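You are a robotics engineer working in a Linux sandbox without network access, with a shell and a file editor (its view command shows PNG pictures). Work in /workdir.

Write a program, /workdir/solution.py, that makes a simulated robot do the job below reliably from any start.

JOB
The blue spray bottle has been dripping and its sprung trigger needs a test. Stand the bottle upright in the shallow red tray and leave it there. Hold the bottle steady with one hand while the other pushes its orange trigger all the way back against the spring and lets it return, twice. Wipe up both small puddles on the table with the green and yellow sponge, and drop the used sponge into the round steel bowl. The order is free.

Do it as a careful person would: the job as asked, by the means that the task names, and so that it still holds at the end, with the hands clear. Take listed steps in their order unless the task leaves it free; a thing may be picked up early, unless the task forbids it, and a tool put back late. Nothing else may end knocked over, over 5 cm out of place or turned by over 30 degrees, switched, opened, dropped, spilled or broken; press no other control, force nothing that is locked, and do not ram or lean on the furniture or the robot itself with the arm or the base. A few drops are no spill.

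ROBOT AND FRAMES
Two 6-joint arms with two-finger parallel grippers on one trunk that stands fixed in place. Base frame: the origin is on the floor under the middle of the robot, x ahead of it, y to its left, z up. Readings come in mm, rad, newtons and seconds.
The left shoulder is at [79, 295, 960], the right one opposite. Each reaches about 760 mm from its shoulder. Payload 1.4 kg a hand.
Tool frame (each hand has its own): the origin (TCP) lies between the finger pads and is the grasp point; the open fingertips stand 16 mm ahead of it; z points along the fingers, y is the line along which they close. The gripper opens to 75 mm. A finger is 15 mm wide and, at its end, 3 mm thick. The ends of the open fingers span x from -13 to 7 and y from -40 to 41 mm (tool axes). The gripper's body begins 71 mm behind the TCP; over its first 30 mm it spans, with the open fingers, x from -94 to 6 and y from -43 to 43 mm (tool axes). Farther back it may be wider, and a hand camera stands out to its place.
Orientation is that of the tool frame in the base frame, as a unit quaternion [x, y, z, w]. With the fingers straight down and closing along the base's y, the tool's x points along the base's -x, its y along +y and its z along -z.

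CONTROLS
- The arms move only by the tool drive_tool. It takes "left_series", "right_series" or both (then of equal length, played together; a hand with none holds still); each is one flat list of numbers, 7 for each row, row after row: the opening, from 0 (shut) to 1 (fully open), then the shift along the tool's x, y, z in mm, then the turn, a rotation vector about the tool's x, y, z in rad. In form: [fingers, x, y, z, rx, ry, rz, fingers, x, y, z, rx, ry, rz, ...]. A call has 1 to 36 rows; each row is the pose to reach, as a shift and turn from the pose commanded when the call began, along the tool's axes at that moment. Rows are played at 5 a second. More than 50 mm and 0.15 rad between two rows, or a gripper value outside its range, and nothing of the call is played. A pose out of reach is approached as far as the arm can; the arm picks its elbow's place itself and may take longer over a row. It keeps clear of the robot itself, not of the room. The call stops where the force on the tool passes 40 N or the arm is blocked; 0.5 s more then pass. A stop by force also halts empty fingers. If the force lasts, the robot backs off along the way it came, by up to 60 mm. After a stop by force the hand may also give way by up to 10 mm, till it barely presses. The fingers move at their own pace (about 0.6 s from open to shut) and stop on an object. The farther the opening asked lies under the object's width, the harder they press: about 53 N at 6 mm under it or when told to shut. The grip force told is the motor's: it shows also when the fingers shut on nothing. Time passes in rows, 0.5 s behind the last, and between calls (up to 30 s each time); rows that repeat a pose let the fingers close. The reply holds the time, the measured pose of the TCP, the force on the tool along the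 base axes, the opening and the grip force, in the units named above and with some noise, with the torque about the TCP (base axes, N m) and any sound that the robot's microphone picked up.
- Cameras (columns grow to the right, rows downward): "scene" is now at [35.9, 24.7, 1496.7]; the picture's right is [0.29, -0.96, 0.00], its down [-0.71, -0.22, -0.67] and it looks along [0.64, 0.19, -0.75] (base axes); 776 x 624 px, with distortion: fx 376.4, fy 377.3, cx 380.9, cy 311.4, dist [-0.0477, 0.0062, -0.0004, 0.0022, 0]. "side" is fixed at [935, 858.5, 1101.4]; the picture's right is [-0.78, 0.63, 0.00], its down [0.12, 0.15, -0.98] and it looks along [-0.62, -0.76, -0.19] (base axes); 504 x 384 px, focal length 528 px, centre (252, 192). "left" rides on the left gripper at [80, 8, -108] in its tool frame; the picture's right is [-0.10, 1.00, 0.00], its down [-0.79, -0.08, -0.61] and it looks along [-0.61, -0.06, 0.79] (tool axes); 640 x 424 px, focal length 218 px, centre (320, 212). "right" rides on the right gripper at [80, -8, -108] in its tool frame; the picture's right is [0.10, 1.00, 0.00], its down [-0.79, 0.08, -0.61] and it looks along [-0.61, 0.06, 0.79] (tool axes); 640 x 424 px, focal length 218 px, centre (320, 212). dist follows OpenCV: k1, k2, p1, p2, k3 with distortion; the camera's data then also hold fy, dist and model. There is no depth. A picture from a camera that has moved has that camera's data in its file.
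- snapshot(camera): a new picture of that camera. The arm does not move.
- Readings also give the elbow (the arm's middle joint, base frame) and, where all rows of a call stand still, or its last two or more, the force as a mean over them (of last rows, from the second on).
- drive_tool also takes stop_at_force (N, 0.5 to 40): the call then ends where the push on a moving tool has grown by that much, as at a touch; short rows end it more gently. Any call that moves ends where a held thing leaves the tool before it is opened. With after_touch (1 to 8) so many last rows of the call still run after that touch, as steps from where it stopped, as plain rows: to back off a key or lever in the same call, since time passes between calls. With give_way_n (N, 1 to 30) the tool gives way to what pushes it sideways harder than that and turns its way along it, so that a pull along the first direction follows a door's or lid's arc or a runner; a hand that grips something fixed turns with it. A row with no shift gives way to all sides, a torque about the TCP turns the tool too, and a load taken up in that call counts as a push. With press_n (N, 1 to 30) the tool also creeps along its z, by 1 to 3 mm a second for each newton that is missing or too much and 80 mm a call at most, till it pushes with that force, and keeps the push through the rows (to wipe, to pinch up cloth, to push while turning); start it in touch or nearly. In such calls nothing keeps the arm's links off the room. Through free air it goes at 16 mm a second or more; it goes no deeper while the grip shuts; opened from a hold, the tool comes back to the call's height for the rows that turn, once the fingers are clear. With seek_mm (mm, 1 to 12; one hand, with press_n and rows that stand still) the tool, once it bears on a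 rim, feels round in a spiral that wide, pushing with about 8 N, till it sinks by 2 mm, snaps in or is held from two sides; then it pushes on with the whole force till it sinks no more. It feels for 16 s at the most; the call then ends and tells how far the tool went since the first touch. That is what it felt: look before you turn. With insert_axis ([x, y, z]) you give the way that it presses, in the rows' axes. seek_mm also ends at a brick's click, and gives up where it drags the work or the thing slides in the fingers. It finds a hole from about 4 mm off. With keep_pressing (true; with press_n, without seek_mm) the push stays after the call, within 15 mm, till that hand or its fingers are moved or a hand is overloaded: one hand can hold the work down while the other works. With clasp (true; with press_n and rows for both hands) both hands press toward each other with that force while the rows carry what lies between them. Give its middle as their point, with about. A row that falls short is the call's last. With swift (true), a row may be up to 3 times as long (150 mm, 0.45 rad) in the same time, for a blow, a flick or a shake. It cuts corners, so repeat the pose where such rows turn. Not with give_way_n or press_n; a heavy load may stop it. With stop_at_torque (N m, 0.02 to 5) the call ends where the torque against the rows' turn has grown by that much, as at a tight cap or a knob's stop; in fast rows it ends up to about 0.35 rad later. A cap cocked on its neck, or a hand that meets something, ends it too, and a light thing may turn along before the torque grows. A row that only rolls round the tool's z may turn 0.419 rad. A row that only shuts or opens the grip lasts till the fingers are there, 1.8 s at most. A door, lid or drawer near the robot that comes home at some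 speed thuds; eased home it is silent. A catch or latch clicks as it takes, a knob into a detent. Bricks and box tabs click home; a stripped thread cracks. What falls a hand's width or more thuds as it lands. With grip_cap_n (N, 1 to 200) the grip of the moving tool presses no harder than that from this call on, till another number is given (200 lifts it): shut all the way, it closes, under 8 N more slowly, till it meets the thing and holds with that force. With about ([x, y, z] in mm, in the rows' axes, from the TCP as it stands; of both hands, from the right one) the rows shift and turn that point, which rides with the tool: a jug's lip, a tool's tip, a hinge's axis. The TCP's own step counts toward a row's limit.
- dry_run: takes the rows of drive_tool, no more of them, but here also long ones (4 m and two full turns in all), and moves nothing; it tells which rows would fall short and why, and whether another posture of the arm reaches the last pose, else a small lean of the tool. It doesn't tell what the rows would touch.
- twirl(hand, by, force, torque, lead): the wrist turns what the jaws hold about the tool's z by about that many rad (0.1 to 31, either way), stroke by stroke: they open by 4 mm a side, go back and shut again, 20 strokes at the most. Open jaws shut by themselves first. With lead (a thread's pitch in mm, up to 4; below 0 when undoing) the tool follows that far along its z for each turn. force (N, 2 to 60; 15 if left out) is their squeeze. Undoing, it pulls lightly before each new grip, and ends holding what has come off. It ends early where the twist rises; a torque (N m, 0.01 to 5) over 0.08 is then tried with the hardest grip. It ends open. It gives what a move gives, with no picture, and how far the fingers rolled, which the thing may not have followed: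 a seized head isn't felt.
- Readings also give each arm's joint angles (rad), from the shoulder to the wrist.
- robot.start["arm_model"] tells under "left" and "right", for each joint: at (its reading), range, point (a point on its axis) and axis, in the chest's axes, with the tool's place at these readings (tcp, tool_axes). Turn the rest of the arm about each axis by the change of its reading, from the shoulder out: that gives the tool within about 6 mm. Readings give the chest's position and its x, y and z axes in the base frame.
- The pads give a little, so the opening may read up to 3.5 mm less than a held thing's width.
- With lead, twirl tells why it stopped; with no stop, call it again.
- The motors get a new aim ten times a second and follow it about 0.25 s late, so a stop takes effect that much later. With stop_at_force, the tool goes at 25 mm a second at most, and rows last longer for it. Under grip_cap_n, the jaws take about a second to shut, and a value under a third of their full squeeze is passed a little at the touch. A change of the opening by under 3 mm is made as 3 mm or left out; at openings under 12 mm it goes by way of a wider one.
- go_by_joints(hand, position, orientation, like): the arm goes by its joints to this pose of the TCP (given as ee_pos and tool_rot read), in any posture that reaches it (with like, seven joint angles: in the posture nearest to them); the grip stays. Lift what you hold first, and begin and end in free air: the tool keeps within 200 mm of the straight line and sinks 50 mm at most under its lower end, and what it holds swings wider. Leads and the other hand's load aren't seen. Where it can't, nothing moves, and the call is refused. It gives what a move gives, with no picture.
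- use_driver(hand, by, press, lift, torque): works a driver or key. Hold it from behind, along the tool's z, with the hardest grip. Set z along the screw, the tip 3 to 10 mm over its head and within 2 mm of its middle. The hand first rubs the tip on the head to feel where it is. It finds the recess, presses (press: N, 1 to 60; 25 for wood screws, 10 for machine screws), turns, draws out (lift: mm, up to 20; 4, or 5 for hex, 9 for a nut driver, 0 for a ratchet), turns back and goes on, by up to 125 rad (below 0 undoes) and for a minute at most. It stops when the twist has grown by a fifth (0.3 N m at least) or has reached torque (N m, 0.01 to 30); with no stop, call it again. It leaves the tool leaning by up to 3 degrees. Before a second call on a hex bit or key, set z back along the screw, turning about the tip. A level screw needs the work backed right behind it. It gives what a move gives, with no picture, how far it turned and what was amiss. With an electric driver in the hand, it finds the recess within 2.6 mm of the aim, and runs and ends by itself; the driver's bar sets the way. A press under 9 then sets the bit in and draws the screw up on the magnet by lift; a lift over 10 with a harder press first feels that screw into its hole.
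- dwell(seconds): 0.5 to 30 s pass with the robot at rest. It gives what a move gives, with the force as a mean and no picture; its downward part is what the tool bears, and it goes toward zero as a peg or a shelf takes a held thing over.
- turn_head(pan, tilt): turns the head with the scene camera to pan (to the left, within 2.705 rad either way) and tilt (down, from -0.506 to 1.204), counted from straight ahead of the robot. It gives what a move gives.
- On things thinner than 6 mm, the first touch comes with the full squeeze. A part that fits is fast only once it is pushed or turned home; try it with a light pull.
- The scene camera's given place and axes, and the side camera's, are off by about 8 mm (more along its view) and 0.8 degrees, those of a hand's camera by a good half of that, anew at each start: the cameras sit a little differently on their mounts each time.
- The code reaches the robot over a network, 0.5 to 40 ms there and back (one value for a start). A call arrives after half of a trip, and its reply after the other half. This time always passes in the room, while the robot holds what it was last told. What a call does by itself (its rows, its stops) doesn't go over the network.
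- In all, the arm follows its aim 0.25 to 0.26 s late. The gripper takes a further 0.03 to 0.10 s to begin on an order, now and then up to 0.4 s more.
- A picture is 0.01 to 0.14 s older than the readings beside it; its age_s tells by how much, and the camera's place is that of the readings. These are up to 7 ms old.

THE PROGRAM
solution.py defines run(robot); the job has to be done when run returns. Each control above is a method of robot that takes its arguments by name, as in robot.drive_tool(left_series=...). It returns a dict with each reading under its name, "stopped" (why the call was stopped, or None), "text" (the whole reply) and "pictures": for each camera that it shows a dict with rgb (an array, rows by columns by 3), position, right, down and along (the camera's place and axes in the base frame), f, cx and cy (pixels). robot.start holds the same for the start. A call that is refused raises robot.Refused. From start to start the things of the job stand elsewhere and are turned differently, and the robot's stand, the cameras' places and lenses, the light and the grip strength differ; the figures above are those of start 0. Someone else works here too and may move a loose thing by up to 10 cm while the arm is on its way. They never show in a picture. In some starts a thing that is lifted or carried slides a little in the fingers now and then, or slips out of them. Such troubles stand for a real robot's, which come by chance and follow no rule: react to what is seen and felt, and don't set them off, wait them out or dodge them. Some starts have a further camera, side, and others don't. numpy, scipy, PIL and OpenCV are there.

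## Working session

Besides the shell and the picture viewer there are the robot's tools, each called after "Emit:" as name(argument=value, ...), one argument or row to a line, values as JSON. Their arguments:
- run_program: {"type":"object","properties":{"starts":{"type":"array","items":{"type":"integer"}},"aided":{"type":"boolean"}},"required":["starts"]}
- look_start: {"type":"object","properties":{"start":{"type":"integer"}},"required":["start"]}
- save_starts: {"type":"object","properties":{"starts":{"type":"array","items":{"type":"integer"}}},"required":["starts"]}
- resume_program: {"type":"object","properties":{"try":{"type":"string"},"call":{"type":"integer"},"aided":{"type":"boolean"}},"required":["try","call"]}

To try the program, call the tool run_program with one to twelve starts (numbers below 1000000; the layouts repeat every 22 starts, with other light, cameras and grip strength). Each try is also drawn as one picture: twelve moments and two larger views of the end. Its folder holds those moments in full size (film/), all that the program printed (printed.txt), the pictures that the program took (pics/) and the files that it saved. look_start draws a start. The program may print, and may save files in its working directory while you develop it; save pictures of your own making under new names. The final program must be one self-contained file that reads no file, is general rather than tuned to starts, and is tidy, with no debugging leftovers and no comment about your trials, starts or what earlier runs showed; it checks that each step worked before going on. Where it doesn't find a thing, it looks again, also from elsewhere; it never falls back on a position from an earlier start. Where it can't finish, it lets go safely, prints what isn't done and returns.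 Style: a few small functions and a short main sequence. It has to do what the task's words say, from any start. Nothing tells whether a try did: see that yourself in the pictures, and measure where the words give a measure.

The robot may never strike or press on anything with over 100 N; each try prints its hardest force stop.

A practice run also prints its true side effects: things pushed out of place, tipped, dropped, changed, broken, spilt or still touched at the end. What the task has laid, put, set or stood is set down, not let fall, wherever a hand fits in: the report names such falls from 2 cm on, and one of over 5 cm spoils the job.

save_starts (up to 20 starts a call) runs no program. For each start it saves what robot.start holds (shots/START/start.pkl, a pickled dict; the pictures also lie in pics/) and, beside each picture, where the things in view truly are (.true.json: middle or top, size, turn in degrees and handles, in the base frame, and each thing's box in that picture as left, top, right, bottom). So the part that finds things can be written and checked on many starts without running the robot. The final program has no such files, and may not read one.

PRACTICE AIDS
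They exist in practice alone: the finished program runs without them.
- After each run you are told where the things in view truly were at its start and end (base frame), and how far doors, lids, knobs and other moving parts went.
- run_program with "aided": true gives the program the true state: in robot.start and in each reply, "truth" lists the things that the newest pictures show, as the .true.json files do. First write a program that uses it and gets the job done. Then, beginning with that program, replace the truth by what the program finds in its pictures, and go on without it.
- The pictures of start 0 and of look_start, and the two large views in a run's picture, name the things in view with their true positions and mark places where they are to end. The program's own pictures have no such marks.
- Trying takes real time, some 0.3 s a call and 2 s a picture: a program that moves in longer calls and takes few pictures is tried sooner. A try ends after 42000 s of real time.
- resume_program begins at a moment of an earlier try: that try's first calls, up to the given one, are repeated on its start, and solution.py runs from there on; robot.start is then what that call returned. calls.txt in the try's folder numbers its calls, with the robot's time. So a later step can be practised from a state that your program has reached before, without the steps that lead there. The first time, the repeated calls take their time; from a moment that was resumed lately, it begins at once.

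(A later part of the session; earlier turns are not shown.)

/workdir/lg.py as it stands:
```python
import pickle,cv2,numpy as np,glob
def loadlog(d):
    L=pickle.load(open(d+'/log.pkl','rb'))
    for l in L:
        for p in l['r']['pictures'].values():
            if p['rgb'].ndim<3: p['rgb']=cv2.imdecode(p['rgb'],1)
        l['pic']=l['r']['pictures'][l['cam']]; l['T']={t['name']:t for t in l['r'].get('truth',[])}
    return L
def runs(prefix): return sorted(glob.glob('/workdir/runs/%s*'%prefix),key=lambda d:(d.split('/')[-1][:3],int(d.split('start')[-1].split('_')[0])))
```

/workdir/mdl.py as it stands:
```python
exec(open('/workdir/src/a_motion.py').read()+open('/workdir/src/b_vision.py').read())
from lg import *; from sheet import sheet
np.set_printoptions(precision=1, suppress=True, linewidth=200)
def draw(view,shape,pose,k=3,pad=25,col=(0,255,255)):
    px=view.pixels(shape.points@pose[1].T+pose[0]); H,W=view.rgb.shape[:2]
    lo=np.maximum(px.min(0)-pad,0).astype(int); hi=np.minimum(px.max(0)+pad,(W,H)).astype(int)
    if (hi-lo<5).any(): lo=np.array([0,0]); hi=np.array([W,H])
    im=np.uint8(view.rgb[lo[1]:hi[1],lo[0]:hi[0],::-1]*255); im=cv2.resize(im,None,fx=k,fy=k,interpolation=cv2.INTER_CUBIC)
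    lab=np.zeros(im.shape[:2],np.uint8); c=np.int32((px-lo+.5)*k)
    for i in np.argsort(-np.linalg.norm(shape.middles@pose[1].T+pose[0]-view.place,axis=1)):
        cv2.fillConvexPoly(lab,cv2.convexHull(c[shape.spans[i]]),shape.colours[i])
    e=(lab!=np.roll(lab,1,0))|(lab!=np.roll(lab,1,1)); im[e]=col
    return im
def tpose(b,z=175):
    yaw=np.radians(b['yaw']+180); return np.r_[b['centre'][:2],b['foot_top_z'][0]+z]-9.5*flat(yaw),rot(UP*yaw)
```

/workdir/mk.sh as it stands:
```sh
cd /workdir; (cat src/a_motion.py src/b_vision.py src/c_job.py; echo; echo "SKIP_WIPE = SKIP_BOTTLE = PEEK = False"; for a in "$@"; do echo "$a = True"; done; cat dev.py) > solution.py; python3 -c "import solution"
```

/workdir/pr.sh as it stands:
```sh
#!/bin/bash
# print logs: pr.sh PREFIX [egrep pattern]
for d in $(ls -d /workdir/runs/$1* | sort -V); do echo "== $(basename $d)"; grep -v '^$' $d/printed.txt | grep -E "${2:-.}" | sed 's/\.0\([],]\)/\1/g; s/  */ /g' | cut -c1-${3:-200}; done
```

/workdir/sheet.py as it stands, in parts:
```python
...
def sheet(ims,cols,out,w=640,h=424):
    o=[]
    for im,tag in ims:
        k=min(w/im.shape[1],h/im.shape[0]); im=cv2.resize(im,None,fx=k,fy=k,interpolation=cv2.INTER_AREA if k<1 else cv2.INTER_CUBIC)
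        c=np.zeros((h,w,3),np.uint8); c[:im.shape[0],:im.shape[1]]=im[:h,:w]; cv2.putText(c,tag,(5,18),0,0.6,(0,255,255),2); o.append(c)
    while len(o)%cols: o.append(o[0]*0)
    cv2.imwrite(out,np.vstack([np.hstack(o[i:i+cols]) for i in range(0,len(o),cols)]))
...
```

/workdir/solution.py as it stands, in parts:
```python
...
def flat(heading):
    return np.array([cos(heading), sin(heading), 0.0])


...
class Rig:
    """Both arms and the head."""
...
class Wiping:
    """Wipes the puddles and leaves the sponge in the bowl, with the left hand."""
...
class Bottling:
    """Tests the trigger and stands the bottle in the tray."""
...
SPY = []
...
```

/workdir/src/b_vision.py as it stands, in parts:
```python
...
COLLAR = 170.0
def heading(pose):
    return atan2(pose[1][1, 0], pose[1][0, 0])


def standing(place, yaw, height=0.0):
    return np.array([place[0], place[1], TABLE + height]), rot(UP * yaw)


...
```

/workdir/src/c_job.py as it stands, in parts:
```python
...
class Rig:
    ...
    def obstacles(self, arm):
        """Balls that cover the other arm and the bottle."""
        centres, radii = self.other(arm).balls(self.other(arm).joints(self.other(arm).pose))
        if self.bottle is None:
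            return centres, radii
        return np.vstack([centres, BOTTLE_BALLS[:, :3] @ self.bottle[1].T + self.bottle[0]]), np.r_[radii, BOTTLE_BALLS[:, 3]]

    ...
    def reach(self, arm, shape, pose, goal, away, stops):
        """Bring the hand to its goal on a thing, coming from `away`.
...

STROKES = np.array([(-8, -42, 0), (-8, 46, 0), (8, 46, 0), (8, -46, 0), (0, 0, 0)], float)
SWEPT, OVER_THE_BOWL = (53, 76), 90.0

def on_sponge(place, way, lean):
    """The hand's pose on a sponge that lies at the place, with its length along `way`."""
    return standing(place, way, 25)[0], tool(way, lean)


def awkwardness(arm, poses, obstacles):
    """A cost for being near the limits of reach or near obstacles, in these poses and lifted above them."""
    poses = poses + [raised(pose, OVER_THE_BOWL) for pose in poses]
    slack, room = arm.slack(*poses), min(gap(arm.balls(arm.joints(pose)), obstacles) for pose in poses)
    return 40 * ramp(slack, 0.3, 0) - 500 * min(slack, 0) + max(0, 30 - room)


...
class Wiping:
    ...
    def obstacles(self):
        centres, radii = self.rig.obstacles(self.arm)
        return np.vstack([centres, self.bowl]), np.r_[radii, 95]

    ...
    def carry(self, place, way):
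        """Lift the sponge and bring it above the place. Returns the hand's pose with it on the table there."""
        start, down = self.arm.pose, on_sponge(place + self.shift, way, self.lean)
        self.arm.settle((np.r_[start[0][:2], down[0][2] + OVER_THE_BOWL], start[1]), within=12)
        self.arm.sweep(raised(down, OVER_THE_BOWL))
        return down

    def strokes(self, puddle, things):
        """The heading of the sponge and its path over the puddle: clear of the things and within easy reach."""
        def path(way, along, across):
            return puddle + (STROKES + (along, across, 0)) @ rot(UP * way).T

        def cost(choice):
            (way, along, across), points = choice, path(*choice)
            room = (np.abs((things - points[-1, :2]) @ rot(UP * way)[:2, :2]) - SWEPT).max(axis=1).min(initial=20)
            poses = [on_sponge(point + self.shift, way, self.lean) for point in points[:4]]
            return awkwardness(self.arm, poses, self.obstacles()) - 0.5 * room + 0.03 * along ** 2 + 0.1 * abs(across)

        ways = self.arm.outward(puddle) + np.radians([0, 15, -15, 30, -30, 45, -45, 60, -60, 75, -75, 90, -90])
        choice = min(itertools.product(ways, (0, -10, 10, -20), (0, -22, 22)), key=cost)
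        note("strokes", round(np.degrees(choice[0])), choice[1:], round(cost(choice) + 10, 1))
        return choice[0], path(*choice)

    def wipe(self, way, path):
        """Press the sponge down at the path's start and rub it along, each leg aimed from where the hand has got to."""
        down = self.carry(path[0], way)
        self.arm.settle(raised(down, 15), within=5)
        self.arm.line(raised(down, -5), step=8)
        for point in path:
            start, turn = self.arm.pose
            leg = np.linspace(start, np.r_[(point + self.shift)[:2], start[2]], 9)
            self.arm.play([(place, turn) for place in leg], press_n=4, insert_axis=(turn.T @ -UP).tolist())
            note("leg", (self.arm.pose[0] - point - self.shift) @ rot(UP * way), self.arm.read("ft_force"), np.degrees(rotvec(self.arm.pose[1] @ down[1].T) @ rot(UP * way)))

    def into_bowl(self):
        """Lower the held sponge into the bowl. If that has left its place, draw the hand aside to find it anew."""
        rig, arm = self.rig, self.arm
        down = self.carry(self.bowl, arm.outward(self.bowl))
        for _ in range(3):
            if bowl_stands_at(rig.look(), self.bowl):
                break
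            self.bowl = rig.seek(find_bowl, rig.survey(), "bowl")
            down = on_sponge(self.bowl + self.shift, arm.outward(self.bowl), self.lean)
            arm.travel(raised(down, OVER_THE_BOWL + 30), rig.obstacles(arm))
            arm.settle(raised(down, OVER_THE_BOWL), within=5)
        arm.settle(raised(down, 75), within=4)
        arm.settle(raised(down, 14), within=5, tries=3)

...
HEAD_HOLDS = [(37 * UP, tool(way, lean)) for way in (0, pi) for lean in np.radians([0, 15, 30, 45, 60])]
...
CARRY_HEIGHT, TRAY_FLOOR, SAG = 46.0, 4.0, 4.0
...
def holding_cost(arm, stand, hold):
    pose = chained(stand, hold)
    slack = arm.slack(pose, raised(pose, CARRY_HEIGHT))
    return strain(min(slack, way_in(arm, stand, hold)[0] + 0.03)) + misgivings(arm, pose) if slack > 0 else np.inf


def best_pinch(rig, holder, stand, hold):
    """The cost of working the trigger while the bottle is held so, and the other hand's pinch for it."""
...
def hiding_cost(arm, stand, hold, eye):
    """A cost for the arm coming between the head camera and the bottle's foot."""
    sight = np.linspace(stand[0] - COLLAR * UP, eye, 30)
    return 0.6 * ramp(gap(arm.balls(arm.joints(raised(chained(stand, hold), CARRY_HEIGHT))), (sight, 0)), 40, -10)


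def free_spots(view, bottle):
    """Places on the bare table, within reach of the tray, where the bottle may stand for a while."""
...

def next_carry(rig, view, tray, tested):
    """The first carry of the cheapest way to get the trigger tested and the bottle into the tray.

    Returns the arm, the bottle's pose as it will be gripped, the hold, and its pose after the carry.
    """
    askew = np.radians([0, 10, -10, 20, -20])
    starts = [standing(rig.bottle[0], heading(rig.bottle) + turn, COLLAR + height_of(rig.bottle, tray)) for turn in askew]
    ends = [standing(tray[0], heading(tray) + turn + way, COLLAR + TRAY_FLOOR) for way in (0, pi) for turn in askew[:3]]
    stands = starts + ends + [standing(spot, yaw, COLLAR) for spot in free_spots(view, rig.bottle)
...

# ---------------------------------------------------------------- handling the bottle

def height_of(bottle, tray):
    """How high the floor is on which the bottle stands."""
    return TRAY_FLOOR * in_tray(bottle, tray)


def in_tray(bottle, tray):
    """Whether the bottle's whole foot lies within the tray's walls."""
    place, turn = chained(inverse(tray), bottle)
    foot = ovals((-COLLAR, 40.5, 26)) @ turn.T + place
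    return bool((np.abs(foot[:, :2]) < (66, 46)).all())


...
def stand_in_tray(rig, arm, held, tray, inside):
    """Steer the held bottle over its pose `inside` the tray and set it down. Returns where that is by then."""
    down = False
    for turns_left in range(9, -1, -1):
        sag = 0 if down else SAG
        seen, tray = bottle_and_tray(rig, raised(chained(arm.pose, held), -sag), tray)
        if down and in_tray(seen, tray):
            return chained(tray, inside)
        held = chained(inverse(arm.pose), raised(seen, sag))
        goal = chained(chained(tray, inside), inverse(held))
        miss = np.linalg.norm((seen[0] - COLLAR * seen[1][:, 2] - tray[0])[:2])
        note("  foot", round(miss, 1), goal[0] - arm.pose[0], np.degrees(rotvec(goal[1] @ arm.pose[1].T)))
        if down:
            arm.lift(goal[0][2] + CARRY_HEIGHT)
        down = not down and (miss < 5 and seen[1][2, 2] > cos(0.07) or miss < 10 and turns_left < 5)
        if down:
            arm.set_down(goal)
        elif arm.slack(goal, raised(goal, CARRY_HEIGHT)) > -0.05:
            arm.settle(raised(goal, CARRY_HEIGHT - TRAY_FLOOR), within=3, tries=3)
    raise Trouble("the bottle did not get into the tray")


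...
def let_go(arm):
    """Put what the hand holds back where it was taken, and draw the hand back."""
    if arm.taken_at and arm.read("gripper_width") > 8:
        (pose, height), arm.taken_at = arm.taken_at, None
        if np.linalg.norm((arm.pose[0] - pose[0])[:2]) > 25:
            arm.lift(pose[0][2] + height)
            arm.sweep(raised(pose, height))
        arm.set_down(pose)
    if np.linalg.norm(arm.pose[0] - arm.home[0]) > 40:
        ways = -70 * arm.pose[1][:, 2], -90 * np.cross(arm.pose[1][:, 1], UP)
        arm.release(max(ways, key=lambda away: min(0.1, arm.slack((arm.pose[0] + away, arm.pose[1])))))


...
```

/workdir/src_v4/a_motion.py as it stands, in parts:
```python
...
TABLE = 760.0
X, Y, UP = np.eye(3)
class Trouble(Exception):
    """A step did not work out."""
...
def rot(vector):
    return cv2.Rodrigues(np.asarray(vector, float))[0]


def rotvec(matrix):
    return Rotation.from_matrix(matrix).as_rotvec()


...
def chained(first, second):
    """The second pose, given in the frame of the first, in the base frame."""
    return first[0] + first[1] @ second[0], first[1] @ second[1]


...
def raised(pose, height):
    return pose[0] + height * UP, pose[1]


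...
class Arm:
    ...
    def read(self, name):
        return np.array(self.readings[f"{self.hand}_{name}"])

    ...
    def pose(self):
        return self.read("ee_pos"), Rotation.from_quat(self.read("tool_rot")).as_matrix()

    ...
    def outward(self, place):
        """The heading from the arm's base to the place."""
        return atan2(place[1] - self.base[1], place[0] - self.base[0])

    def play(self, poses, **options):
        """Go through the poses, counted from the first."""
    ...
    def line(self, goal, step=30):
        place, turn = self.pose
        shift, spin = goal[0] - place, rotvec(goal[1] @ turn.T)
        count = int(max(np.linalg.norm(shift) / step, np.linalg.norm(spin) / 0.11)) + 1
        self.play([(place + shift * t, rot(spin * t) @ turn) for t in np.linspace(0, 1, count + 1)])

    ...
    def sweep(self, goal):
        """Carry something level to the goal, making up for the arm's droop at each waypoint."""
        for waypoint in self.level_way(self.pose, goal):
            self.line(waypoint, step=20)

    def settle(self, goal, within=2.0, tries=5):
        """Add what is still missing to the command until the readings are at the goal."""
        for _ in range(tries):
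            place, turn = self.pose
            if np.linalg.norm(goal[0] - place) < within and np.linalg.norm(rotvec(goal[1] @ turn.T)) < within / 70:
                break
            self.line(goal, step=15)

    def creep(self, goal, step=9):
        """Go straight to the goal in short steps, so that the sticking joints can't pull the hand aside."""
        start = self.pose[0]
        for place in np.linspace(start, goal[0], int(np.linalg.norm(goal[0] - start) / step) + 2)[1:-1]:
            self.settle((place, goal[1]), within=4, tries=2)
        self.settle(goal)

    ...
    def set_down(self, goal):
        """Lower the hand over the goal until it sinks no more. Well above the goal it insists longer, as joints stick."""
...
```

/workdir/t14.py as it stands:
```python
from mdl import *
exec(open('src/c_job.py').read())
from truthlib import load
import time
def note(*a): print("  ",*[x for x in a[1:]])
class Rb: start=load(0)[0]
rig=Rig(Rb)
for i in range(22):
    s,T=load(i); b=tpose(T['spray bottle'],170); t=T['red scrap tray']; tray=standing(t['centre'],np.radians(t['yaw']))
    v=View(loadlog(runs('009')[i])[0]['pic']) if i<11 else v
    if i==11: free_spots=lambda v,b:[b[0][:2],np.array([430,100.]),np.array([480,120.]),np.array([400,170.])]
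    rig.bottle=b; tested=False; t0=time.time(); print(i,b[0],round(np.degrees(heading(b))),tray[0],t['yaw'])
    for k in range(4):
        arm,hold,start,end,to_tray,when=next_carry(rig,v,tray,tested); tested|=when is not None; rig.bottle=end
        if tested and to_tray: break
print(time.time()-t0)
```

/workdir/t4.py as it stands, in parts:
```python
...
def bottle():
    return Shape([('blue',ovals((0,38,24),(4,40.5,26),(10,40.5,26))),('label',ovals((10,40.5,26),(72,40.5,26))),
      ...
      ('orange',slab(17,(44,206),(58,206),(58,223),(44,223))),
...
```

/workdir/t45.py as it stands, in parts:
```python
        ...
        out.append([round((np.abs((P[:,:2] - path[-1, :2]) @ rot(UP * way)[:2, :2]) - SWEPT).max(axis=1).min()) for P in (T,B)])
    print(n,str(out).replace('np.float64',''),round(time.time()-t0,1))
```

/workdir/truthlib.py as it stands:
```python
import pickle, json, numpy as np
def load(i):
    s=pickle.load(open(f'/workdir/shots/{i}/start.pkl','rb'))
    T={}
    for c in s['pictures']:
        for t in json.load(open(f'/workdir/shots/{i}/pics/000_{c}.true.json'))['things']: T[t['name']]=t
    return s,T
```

Emit:
resume_program(
  try="026_start1009",
  call=74,
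  aided=true,
)

```text
start 1009: the program ran to its end; ended at 84 s after 11 calls; force stops 0; side effects: sponge on the floor; sponge was dropped, not set down; picture: runs/027_start1009/film.png
truly, at the start (base frame, mm): spray bottle middle [464.0, -419.0, 872.0], turned 60.0 degrees; red scrap tray middle [547.0, -185.0, 771.0], turned -149.0 degrees; glass cleaner bottle trigger middle [448.0, -446.0, 940.0], turned to -0.0 degrees (shut 0.0, open 20.0); sponge middle [473.0, 81.0, 776.0]; rinse bowl middle [521.0, 329.0, 791.0], turned 88.0 degrees; spoilt leaf middle [538.0, -170.0, 765.0], turned -141.0 degrees; steel dish middle [550.0, -650.0, 771.0], turned -90.0 degrees; pierced flasher leaf middle [551.0, -650.0, 765.0], turned -88.0 degrees
truly, at the end (base frame, mm): spray bottle middle [464.0, -419.0, 872.0], turned 60.0 degrees; red scrap tray middle [547.0, -185.0, 771.0], turned -149.0 degrees; glass cleaner bottle trigger middle [448.0, -446.0, 940.0], turned to -0.0 degrees (shut 0.0, open 20.0); sponge middle [382.0, 77.0, 413.0]; rinse bowl middle [521.0, 329.0, 791.0], turned 88.0 degrees; spoilt leaf middle [538.0, -170.0, 765.0], turned -141.0 degrees; spoilt leaf middle [557.0, -201.0, 765.0], turned 44.0 degrees; rough flasher leaf middle [765.0, 184.0, 761.0], turned -70.0 degrees; marker pen middle [766.0, -144.0, 779.0], turned -169.0 degrees; smooth flasher leaf middle [775.0, 256.0, 761.0], turned -98.0 degrees
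truly, parts that move: glass cleaner bottle trigger turns from 0 (shut) to 20 (open) degrees: -0 at the start, -0 to -0 on the way, -0 at the end
```

```bash
cd /workdir && ./pr.sh 027 | cut -c1-260; python3 - <<'E'
from lg import *; from sheet import sheet; import numpy as np
L=loadlog('runs/027_start1009')
ims=[(l['pic']['rgb'][:,:,::-1] if l['cam']!='scene' else l['pic']['rgb'][230:440,200:520,::-1],str(i)) for i,l in enumerate(L)]
sheet(ims[0::2]+ims[1::2],4,'v/b.png',400,265)
E
```

```text
== 027_start1009
[475.1 88.6 773.3] 33.8 {'name': 'sponge', 'centre': [472, 81, 775], 'corners': [[523, 87, 763], [483, 132, 763], [419, 75, 764], [462, 29, 764]], 'top_z': 793.0}
[-32. -33.2 52.7]
 MOVED c3 t82 sponge [472. 81. 775.] [480. 73. 776.] tilt None yaw None hand at 7
[485.9 76.9 774.7] 74.4 {'name': 'sponge', 'centre': [480, 73, 776], 'corners': [[534, 79, 777], [495, 124, 763], [426, 66, 763], [465, 21, 789]], 'top_z': 792.0}
[483. 76.8 776.2] 74.1 {'name': 'sponge', 'centre': [480, 73, 776], 'corners': [[534, 79, 789], [495, 125, 763], [426, 66, 763], [465, 21, 789]], 'top_z': 792.0}
 MOVED c9 t84 sponge [480. 73. 776.] [390. 79. 589.] tilt None yaw None hand at 203
 MOVED c10 t84 sponge [390. 79. 589.] [387. 78. 530.] tilt None yaw None hand at 262
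 MOVED c11 t84 sponge [387. 78. 530.] [383. 78. 438.] tilt None yaw None hand at 354
[405.4 75.3 791. ] 74.6 {'name': 'sponge', 'centre': [383, 78, 438], 'corners': [[430, 89, 458], [343, 116, 443], [338, 61, 409], [422, 39, 433]], 'top_z': 481.0}
calls 11 real 19
```

View /workdir/v/b.png

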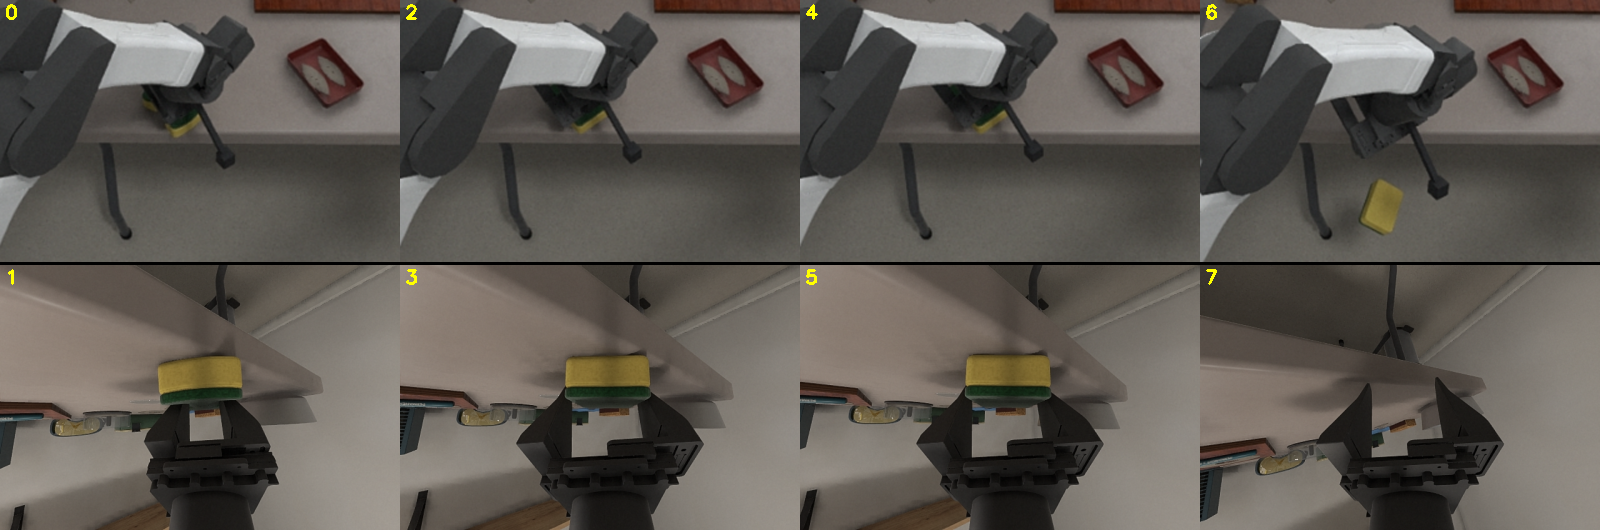

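```bash
cd /workdir && python3 - <<'E'
p='src/c_job.py'; s=open(p).read()
a=s.index('    def strokes(self'); b=s.index('    def into_bowl(self')
s=s[:a]+'''    def strokes(self, puddle, things):
        """The heading of the sponge and its path over the puddle: clear of the things and within easy reach."""
        def cost(choice):
            way, along, across = choice
            middle = puddle + rot(UP * way) @ (along, across, 0)
            room = (np.abs((things - middle[:2]) @ rot(UP * way)[:2, :2]) - SWEPT).max(axis=1).min(initial=20)
            poses = [on_sponge(point + self.shift, way, self.lean) for point in middle + STROKES[:2] @ rot(UP * way).T]
            return awkwardness(self.arm, poses, self.obstacles()) - 0.5 * room + 0.03 * along ** 2 + 0.1 * abs(across)

        ways = self.arm.outward(puddle) + np.radians([0, 15, -15, 30, -30, 45, -45, 60, -60, 75, -75, 90, -90])
        way, along, across = min(itertools.product(ways, (0, -10, 10, -20), (0, -22, 22)), key=cost)
        note("strokes", round(np.degrees(way)), along, across, round(cost((way, along, across)) + 10, 1))
        return way, puddle + (STROKES + (along, across, 0)) @ rot(UP * way).T

    def wipe(self, way, path):
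        """Press the sponge down at the path's start and rub it there and back; the pressed hand drifts ahead meanwhile."""
        down = self.carry(path[0], way)
        self.arm.settle(raised(down, 15), within=5)
        self.arm.line(raised(down, -5), step=8)
        start, turn = self.arm.pose
        points = np.vstack([np.linspace(a, b, 10)[1:] for a, b in zip(path, path[1:])])
        self.arm.play([(start, turn)] * 6 + [(start + point - path[0], turn) for point in points],
                      press_n=4, insert_axis=(turn.T @ -UP).tolist())
        note("wiped", (self.arm.pose[0] - path[0] - self.shift) @ rot(UP * way), np.degrees(rotvec(self.arm.pose[1] @ down[1].T) @ rot(UP * way)))

'''+s[b:]
s=s.replace('STROKES = np.array([(-8, -42, 0), (-8, 46, 0), (8, 46, 0), (8, -46, 0), (0, 0, 0)], float)','STROKES = np.array([(-9, -44, 0), (-9, 56, 0), (-9, -44, 0)], float)')
s=s.replace('SWEPT, OVER_THE_BOWL = (53, 76), 90.0','SWEPT, OVER_THE_BOWL = (55, 76), 90.0')

a=s.index('def next_carry('); b=s.index('# ---------------------------------------------------------------- handling the bottle')
s=s[:a]+'''def candidate_stands(view, bottle, tray):
    """Poses for the bottle, each with a cost for starting from it and one for ending in it.

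    The fingers may turn the bottle a little as they shut, and it may stand askew in the tray.
    """
    here = [(standing(bottle[0], heading(bottle) + turn, COLLAR + height_of(bottle, tray)), 2 * abs(turn), np.inf)
            for turn in np.radians([0, 10, -10, 20, -20])]
    there = [(standing(tray[0], heading(tray) + turn + way, COLLAR + TRAY_FLOOR), np.inf, 11 * turn ** 2)
             for way in (0, pi) for turn in np.radians([0, 10, -10, 20, -20, 30, -30])]
    between = [(standing(spot, yaw, COLLAR), np.inf, np.inf) for spot in free_spots(view, bottle) for yaw in np.arange(18) * pi / 9]
    stands, first, final = zip(*here, *there, *between)
    return stands, np.array(first), np.array(final)


def next_carry(rig, view, tray, tested):
    """The first carry of the cheapest way to get the trigger tested and the bottle into the tray.

    Returns the arm, its hold, the bottle's poses before and after, whether that is in the tray, and when to test.
    """
    stands, first, final = candidate_stands(view, rig.bottle, tray)
    grips = list(itertools.product(rig.arms, HEAD_HOLDS))
    pick = np.array([[holding_cost(arm, stand, hold) for stand in stands] for arm, hold in grips])
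    test, put = np.full(pick.shape, 0.0 if tested else np.inf), np.where(np.isfinite(first), np.inf, pick)
    for g, s in zip(*np.nonzero(np.isfinite(pick))):
        arm, hold = grips[g]
        if not tested:
            test[g, s] = best_pinch(rig, arm, stands[s], hold)[0]
        if np.isfinite(final[s]):
            put[g, s] += hiding_cost(arm, stands[s], hold, view.place)
    after_test, before_test = final, np.full(len(stands), np.inf)
    for _ in range(4):
        tested_first = put + after_test
        tested_later = put + np.minimum(test + after_test, before_test)
        rest = np.minimum(test + tested_first.min(axis=1)[:, None], tested_later.min(axis=1)[:, None])
        after_test = np.minimum(final, 1 + (pick + tested_first.min(axis=1)[:, None]).min(axis=0))
        before_test = 1 + (pick + rest).min(axis=0)
    total = first + pick + rest
    g, s = np.unravel_index(total.argmin(), total.shape)
    if total[g, s] == np.inf:
        raise Trouble("the bottle or the tray is out of reach")
    at_once = not tested and test[g, s] + tested_first[g].min() <= tested_later[g].min()
    end = (tested_first if tested or at_once else tested_later)[g].argmin()
    when = "first" if at_once else "then" if not tested and test[g, end] + after_test[end] <= before_test[end] else None
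    note("plan", grips[g][0].hand, "hold", g % 10, "twist", s, "to", stands[end][0], round(np.degrees(heading(stands[end]))), "tray" if np.isfinite(final[end]) else "spot", round(final[end], 1), when, round(total[g, s], 2), len(stands))
    return *grips[g], stands[s], stands[end], np.isfinite(final[end]), when


'''+s[b:]
s=s.replace('''        if down and in_tray(seen, tray):
            return chained(tray, inside)''','''        if down and in_tray(seen, tray) and (seen[0][2] < TABLE + COLLAR + TRAY_FLOOR + 14 or turns_left < 4):
            return chained(tray, inside)''')
s=s.replace('''            arm.sweep(raised(pose, height))
        arm.set_down(pose)''','''            arm.sweep(raised(pose, height))
        arm.creep(pose)''')
open(p,'w').write(s)
E
python3 t14.py 2>&1 | sed 's/np.float64//g; s/  */ /g' | awk '/^ /{printf "%s;", $0; next}{printf "\n%s:", $1}' | cut -c1-230
```

```text
0: right hold 4 twist 0 to [555. -55. 934.] 70 tray 0.0 first 0.01 55;
1: right hold 2 twist 0 to [473. -83. 934.] -24 tray 0.0 first 0.22 109;
2: right hold 3 twist 0 to [ 507. -100. 934.] 21 tray 0.0 then 0.0 127;
3: right hold 2 twist 4 to [445. -55. 934.] -23 tray 0.0 first 1.73 55;
4: right hold 7 twist 0 to [423. -53. 934.] -108 tray 0.3 then 0.93 55;
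5: right hold 7 twist 1 to [ 434. -236. 930.] -140 spot inf then 2.04 91; right hold 8 twist 0 to [435. -86. 934.] 141 tray 0.0 None 0.41 73;
6: right hold 6 twist 0 to [ 373. -153. 934.] 172 tray 0.3 then 1.03 73;
7: right hold 3 twist 1 to [ 496. -139. 934.] 89 tray 0.3 then 1.41 73;
8: right hold 7 twist 2 to [410. -84. 934.] 169 tray 0.0 first 1.01 109;
9: right hold 8 twist 0 to [385. -79. 934.] -165 tray 0.0 first 0.12 109;
10: right hold 7 twist 1 to [ 417. -115. 934.] -149 tray 0.0 first 0.46 73;
11: right hold 8 twist 3 to [391. -81. 934.] -95 tray 0.0 first 0.73 91;
12: right hold 3 twist 3 to [529. -93. 934.] 76 tray 0.0 then 0.82 91;
13: right hold 9 twist 0 to [480. 120. 930.] 180 spot inf None 1.09 91; left hold 9 twist 0 to [ 497. -189. 934.] 122 tray 0.0 first 0.09 91;
14: right hold 9 twist 0 to [572. -72. 934.] -104 tray 0.3 first 0.38 91;
15: right hold 7 twist 0 to [ 438. -123. 934.] -132 tray 0.0 first 0.01 91;
16: right hold 7 twist 0 to [415. -42. 934.] -105 tray 0.0 first 0.21 91;
17: right hold 7 twist 0 to [463. -90. 934.] -139 tray 0.0 then 0.42 91;
18: right hold 3 twist 4 to [430. 100. 930.] 0 spot inf None 2.11 91; left hold 4 twist 0 to [ 460. -197. 934.] -72 tray 0.0 first 0.09 91;
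19: right hold 8 twist 2 to [ 547. -185. 934.] -149 tray 0.0 then 0.43 91;
20: right hold 7 twist 0 to [ 488. -134. 934.] -160 tray 0.0 then 0.01 91;
21: right hold 8 twist 3 to [ 506. -119. 934.] -166 tray 0.0 then 0.72 91;
0.3422129154205322:
```

```bash
cd /workdir && cat > exp_moved.py <<'E'

_seek = Rig.seek
STATE = dict(phase='wipe', n={})
def seek(self, finder, view, name):
    found = _seek(self, finder, view, name)
    if 'rng' not in STATE: STATE['rng'] = np.random.default_rng(int(abs(SPY[0].start['left_ee_pos'][0] * 1000)))
    rng = STATE['rng']; key = (STATE['phase'], name); k = STATE['n'][key] = STATE['n'].get(key, 0) + 1
    when = {('wipe', 'sponge'): (1,), ('wipe', 'bowl'): (1, 2), ('bottle', 'bottle'): (1,), ('bottle', 'tray'): (1, 2)}.get(key, ())
    if k in when and not (name == 'bowl' and STATE.get('held')) and not (name == 'tray' and STATE.get('placed')):
        if key not in STATE:
            for _ in range(50):
                d = rng.uniform(30, 100) * flat(rng.uniform(0, 6.3)); p = (found if name == 'bowl' else found[0]) + d
                if 370 < p[0] < 570 and (name != 'tray' or np.linalg.norm((p - self.bottle[0])[:2]) > 115): break
            STATE[key] = d, rng.uniform(-0.5, 0.5)
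        d, a = STATE[key]
        print('   FAKE', name, d, round(np.degrees(a)))
        return found + d if name == 'bowl' else (found[0] + d, rot(UP * a) @ found[1])
    return found
Rig.seek = seek
_adv = Bottling.advance
def adv(self):
    if STATE['phase'] == 'bottle' and not STATE.get('placed'): self.tray = None
    STATE['phase'] = 'bottle'
    return _adv(self)
Bottling.advance = adv
_ib = Wiping.into_bowl
def ib(self):
    STATE['held'] = True; return _ib(self)
Wiping.into_bowl = ib
_st = stand_in_tray
def stand_in_tray(*a):
    STATE['placed'] = True; return _st(*a)
E
bash mk.sh && cat exp_moved.py >> solution.py && python3 -c "import solution"
```

```text
(no output)
```

Emit:
run_program(
  starts=[1026,1013,1009,1023,1003,1008,1012,1017],
  aided=true,
)

```text
start 1026: the program ran to its end; ended at 286 s after 251 calls; force stops 0; side effects: none; picture: runs/028_start1026/film.png
truly, at the start (base frame, mm): spray bottle middle [469.0, -279.0, 872.0], turned 2.0 degrees; red scrap tray middle [572.0, -72.0, 771.0], turned -94.0 degrees; glass cleaner bottle trigger middle [439.0, -280.0, 940.0], turned to -0.0 degrees (shut 0.0, open 20.0); sponge middle [420.0, 203.0, 776.0]; rinse bowl middle [460.0, 445.0, 791.0], turned 8.0 degrees; steel dish middle [500.0, -550.0, 771.0], turned -90.0 degrees; pierced flasher leaf middle [501.0, -550.0, 765.0], turned -88.0 degrees; spoilt leaf middle [555.0, -71.0, 765.0], turned -86.0 degrees
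truly, at the end (base frame, mm): spray bottle middle [583.0, -74.0, 877.0], turned 75.0 degrees; red scrap tray middle [573.0, -71.0, 771.0], turned -94.0 degrees; glass cleaner bottle trigger middle [575.0, -104.0, 945.0], turned to -0.0 degrees (shut 0.0, open 20.0); sponge middle [461.0, 441.0, 780.0]; rinse bowl middle [460.0, 445.0, 791.0], turned 8.0 degrees; steel dish middle [500.0, -550.0, 771.0], turned -90.0 degrees; pierced flasher leaf middle [501.0, -550.0, 765.0], turned -88.0 degrees
truly, parts that move: glass cleaner bottle trigger turns from 0 (shut) to 20 (open) degrees: -0 at the start, -0 to 20 on the way, -0 at the end

start 1013: the program ran to its end; ended at 359 s after 385 calls; force stops 1, the hardest at 87 N; side effects: spray tipped; spray on the floor; picture: runs/028_start1013/film.png
truly, at the start (base frame, mm): spray bottle middle [453.0, -205.0, 872.0], turned -164.0 degrees; red scrap tray middle [473.0, -83.0, 771.0], turned 156.0 degrees; glass cleaner bottle trigger middle [483.0, -196.0, 940.0], turned to -0.0 degrees (shut 0.0, open 20.0); sponge middle [405.0, 180.0, 776.0]; rinse bowl middle [435.0, 344.0, 791.0], turned 175.0 degrees; steel dish middle [450.0, -550.0, 771.0], turned -90.0 degrees; pierced flasher leaf middle [451.0, -550.0, 765.0], turned -88.0 degrees; spoilt leaf middle [480.0, -67.0, 765.0], turned 164.0 degrees; spoilt leaf middle [466.0, -100.0, 765.0], turned -11.0 degrees
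truly, at the end (base frame, mm): spray bottle middle [396.0, -4.0, 22.0], turned -175.0 degrees; red scrap tray middle [514.0, -74.0, 771.0], turned 160.0 degrees; glass cleaner bottle trigger middle [432.0, -69.0, 16.0], turned to -0.0 degrees (shut 0.0, open 20.0); sponge middle [438.0, 342.0, 780.0]; rinse bowl middle [435.0, 344.0, 791.0], turned 175.0 degrees; steel dish middle [450.0, -550.0, 771.0], turned -90.0 degrees; pierced flasher leaf middle [451.0, -550.0, 765.0], turned -88.0 degrees
truly, parts that move: glass cleaner bottle trigger turns from 0 (shut) to 20 (open) degrees: -0 at the start, -0 to 20 on the way, -0 at the end; left tackle box latch turns from 0 (shut) to 80 (open) degrees: -0 at the start, -0 to -0 on the way, -0 at the end

start 1009: the program ran to its end; ended at 212 s after 172 calls; force stops 0; side effects: none; picture: runs/028_start1009/film.png
truly, at the start (base frame, mm): spray bottle middle [464.0, -419.0, 872.0], turned 60.0 degrees; red scrap tray middle [547.0, -185.0, 771.0], turned -149.0 degrees; glass cleaner bottle trigger middle [448.0, -446.0, 940.0], turned to -0.0 degrees (shut 0.0, open 20.0); sponge middle [473.0, 81.0, 776.0]; rinse bowl middle [521.0, 329.0, 791.0], turned 88.0 degrees; spoilt leaf middle [538.0, -170.0, 765.0], turned -141.0 degrees; steel dish middle [550.0, -650.0, 771.0], turned -90.0 degrees; pierced flasher leaf middle [551.0, -650.0, 765.0], turned -88.0 degrees
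truly, at the end (base frame, mm): spray bottle middle [551.0, -177.0, 877.0], turned 33.0 degrees; red scrap tray middle [549.0, -184.0, 771.0], turned -149.0 degrees; glass cleaner bottle trigger middle [525.0, -194.0, 945.0], turned to -0.0 degrees (shut 0.0, open 20.0); sponge middle [525.0, 337.0, 782.0]; rinse bowl middle [521.0, 329.0, 791.0], turned 88.0 degrees
truly, parts that move: glass cleaner bottle trigger turns from 0 (shut) to 20 (open) degrees: -0 at the start, -0 to 20 on the way, -0 at the end

start 1023: the program ran to its end; ended at 238 s after 206 calls; force stops 0; side effects: none; picture: runs/028_start1023/film.png
truly, at the start (base frame, mm): spray bottle middle [434.0, -348.0, 872.0], turned -13.0 degrees; red scrap tray middle [391.0, -81.0, 771.0], turned 85.0 degrees; glass cleaner bottle trigger middle [404.0, -341.0, 940.0], turned to -0.0 degrees (shut 0.0, open 20.0); sponge middle [445.0, 199.0, 776.0]; rinse bowl middle [459.0, 372.0, 791.0], turned -92.0 degrees; steel dish middle [450.0, -550.0, 771.0], turned -90.0 degrees; spoilt leaf middle [372.0, -80.0, 765.0], turned -82.0 degrees; pierced flasher leaf middle [451.0, -550.0, 765.0], turned -88.0 degrees; spoilt leaf middle [408.0, -83.0, 765.0], turned 93.0 degrees
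truly, at the end (base frame, mm): spray bottle middle [401.0, -74.0, 877.0], turned -95.0 degrees; red scrap tray middle [391.0, -81.0, 771.0], turned 85.0 degrees; glass cleaner bottle trigger middle [403.0, -43.0, 945.0], turned to -0.0 degrees (shut 0.0, open 20.0); sponge middle [460.0, 372.0, 780.0]; rinse bowl middle [459.0, 372.0, 791.0], turned -92.0 degrees; steel dish middle [450.0, -550.0, 771.0], turned -90.0 degrees; pierced flasher leaf middle [451.0, -550.0, 765.0], turned -88.0 degrees
truly, parts that move: glass cleaner bottle trigger turns from 0 (shut) to 20 (open) degrees: -0 at the start, -0 to 20 on the way, -0 at the end; right tackle box latch turns from 0 (shut) to 80 (open) degrees: -0 at the start, -0 to -0 on the way, -0 at the end; left tackle box latch turns from 0 (shut) to 80 (open) degrees: -0 at the start, -0 to -0 on the way, -0 at the end

start 1003: the program ran to its end; ended at 445 s after 401 calls; force stops 0; side effects: none; picture: runs/028_start1003/film.png
truly, at the start (base frame, mm): spray bottle middle [452.0, -385.0, 872.0], turned -31.0 degrees; red scrap tray middle [497.0, -189.0, 771.0], turned -58.0 degrees; glass cleaner bottle trigger middle [425.0, -369.0, 940.0], turned to -0.0 degrees (shut 0.0, open 20.0); sponge middle [373.0, 118.0, 776.0]; rinse bowl middle [427.0, 381.0, 791.0], turned 8.0 degrees; spoilt leaf middle [482.0, -198.0, 765.0], turned -50.0 degrees; spoilt leaf middle [513.0, -179.0, 765.0], turned 136.0 degrees; marker pen middle [666.0, -94.0, 779.0], turned -169.0 degrees; marker cap middle [675.0, -146.0, 780.0], turned -169.0 degrees
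truly, at the end (base frame, mm): spray bottle middle [484.0, -180.0, 877.0], turned -56.0 degrees; red scrap tray middle [492.0, -192.0, 771.0], turned -56.0 degrees; glass cleaner bottle trigger middle [466.0, -155.0, 945.0], turned to -0.0 degrees (shut 0.0, open 20.0); sponge middle [425.0, 378.0, 780.0]; rinse bowl middle [427.0, 381.0, 791.0], turned 8.0 degrees; steel dish middle [450.0, -600.0, 771.0], turned -90.0 degrees; pierced flasher leaf middle [451.0, -600.0, 765.0], turned -88.0 degrees; spoilt leaf middle [485.0, -196.0, 764.0], turned -39.0 degrees
truly, parts that move: glass cleaner bottle trigger turns from 0 (shut) to 20 (open) degrees: -0 at the start, -0 to 20 on the way, -0 at the end; fume fan switch turns from -14 (shut) to 14 (open) degrees: -14 at the start, -14 to -14 on the way, -14 at the end

start 1008: the program ran to its end; ended at 343 s after 296 calls; force stops 0; side effects: none; picture: runs/028_start1008/film.png
truly, at the start (base frame, mm): spray bottle middle [407.0, -364.0, 872.0], turned -103.0 degrees; red scrap tray middle [460.0, -197.0, 771.0], turned 108.0 degrees; glass cleaner bottle trigger middle [413.0, -334.0, 940.0], turned to -0.0 degrees (shut 0.0, open 20.0); sponge middle [317.0, 162.0, 776.0]; rinse bowl middle [435.0, 378.0, 791.0], turned -118.0 degrees; spoilt leaf middle [442.0, -203.0, 765.0], turned -59.0 degrees; spoilt leaf middle [476.0, -192.0, 765.0], turned 116.0 degrees; marker cap middle [625.0, -96.0, 780.0], turned -169.0 degrees; marker pen middle [616.0, -44.0, 779.0], turned -169.0 degrees
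truly, at the end (base frame, mm): spray bottle middle [461.0, -196.0, 877.0], turned -76.0 degrees; red scrap tray middle [460.0, -197.0, 771.0], turned 108.0 degrees; glass cleaner bottle trigger middle [453.0, -166.0, 945.0], turned to -0.0 degrees (shut 0.0, open 20.0); sponge middle [437.0, 381.0, 780.0]; rinse bowl middle [435.0, 378.0, 791.0], turned -118.0 degrees; steel dish middle [400.0, -550.0, 771.0], turned -90.0 degrees; pierced flasher leaf middle [401.0, -550.0, 765.0], turned -88.0 degrees; spoilt leaf middle [442.0, -203.0, 764.0], turned -59.0 degrees; spoilt leaf middle [476.0, -192.0, 764.0], turned 116.0 degrees
truly, parts that move: glass cleaner bottle trigger turns from 0 (shut) to 20 (open) degrees: -0 at the start, -0 to 20 on the way, -0 at the end; left tackle box latch turns from 0 (shut) to 80 (open) degrees: -0 at the start, -0 to -0 on the way, -0 at the end

start 1012: the program ran to its end; ended at 259 s after 230 calls; force stops 0; side effects: none; picture: runs/028_start1012/film.png
truly, at the start (base frame, mm): spray bottle middle [420.0, -103.0, 872.0], turned -177.0 degrees; red scrap tray middle [555.0, -55.0, 771.0], turned -110.0 degrees; glass cleaner bottle trigger middle [451.0, -101.0, 940.0], turned to -0.0 degrees (shut 0.0, open 20.0); sponge middle [469.0, 268.0, 776.0]; rinse bowl middle [536.0, 453.0, 791.0], turned 124.0 degrees; steel dish middle [500.0, -500.0, 771.0], turned -90.0 degrees; pierced flasher leaf middle [501.0, -500.0, 765.0], turned -88.0 degrees; spoilt leaf middle [539.0, -49.0, 765.0], turned -102.0 degrees
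truly, at the end (base frame, mm): spray bottle middle [558.0, -47.0, 877.0], turned -112.0 degrees; red scrap tray middle [555.0, -55.0, 771.0], turned -110.0 degrees; glass cleaner bottle trigger middle [570.0, -18.0, 945.0], turned to -0.0 degrees (shut 0.0, open 20.0); sponge middle [534.0, 463.0, 782.0]; rinse bowl middle [536.0, 453.0, 791.0], turned 124.0 degrees; steel dish middle [500.0, -500.0, 771.0], turned -90.0 degrees; pierced flasher leaf middle [501.0, -500.0, 765.0], turned -88.0 degrees
truly, parts that move: glass cleaner bottle trigger turns from 0 (shut) to 20 (open) degrees: -0 at the start, -0 to 20 on the way, -0 at the end; left tackle box latch turns from 0 (shut) to 80 (open) degrees: -0 at the start, -0 to -0 on the way, -0 at the end

start 1017: the program ran to its end; ended at 238 s after 208 calls; force stops 0; side effects: none; picture: runs/028_start1017/film.png
truly, at the start (base frame, mm): spray bottle middle [444.0, -352.0, 872.0], turned -89.0 degrees; red scrap tray middle [435.0, -86.0, 771.0], turned 141.0 degrees; glass cleaner bottle trigger middle [444.0, -321.0, 940.0], turned to -0.0 degrees (shut 0.0, open 20.0); sponge middle [422.0, 163.0, 776.0]; rinse bowl middle [501.0, 357.0, 791.0], turned 170.0 degrees; steel dish middle [450.0, -550.0, 771.0], turned -90.0 degrees; pierced flasher leaf middle [451.0, -550.0, 765.0], turned -88.0 degrees; spoilt leaf middle [446.0, -73.0, 765.0], turned 149.0 degrees; spoilt leaf middle [424.0, -101.0, 765.0], turned -26.0 degrees
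truly, at the end (base frame, mm): spray bottle middle [437.0, -89.0, 877.0], turned -41.0 degrees; red scrap tray middle [435.0, -86.0, 771.0], turned 141.0 degrees; glass cleaner bottle trigger middle [414.0, -69.0, 945.0], turned to -0.0 degrees (shut 0.0, open 20.0); sponge middle [498.0, 355.0, 780.0]; rinse bowl middle [501.0, 357.0, 791.0], turned 170.0 degrees; steel dish middle [450.0, -550.0, 771.0], turned -90.0 degrees; pierced flasher leaf middle [451.0, -550.0, 765.0], turned -88.0 degrees
truly, parts that move: glass cleaner bottle trigger turns from 0 (shut) to 20 (open) degrees: -0 at the start, -0 to 20 on the way, -0 at the end
```

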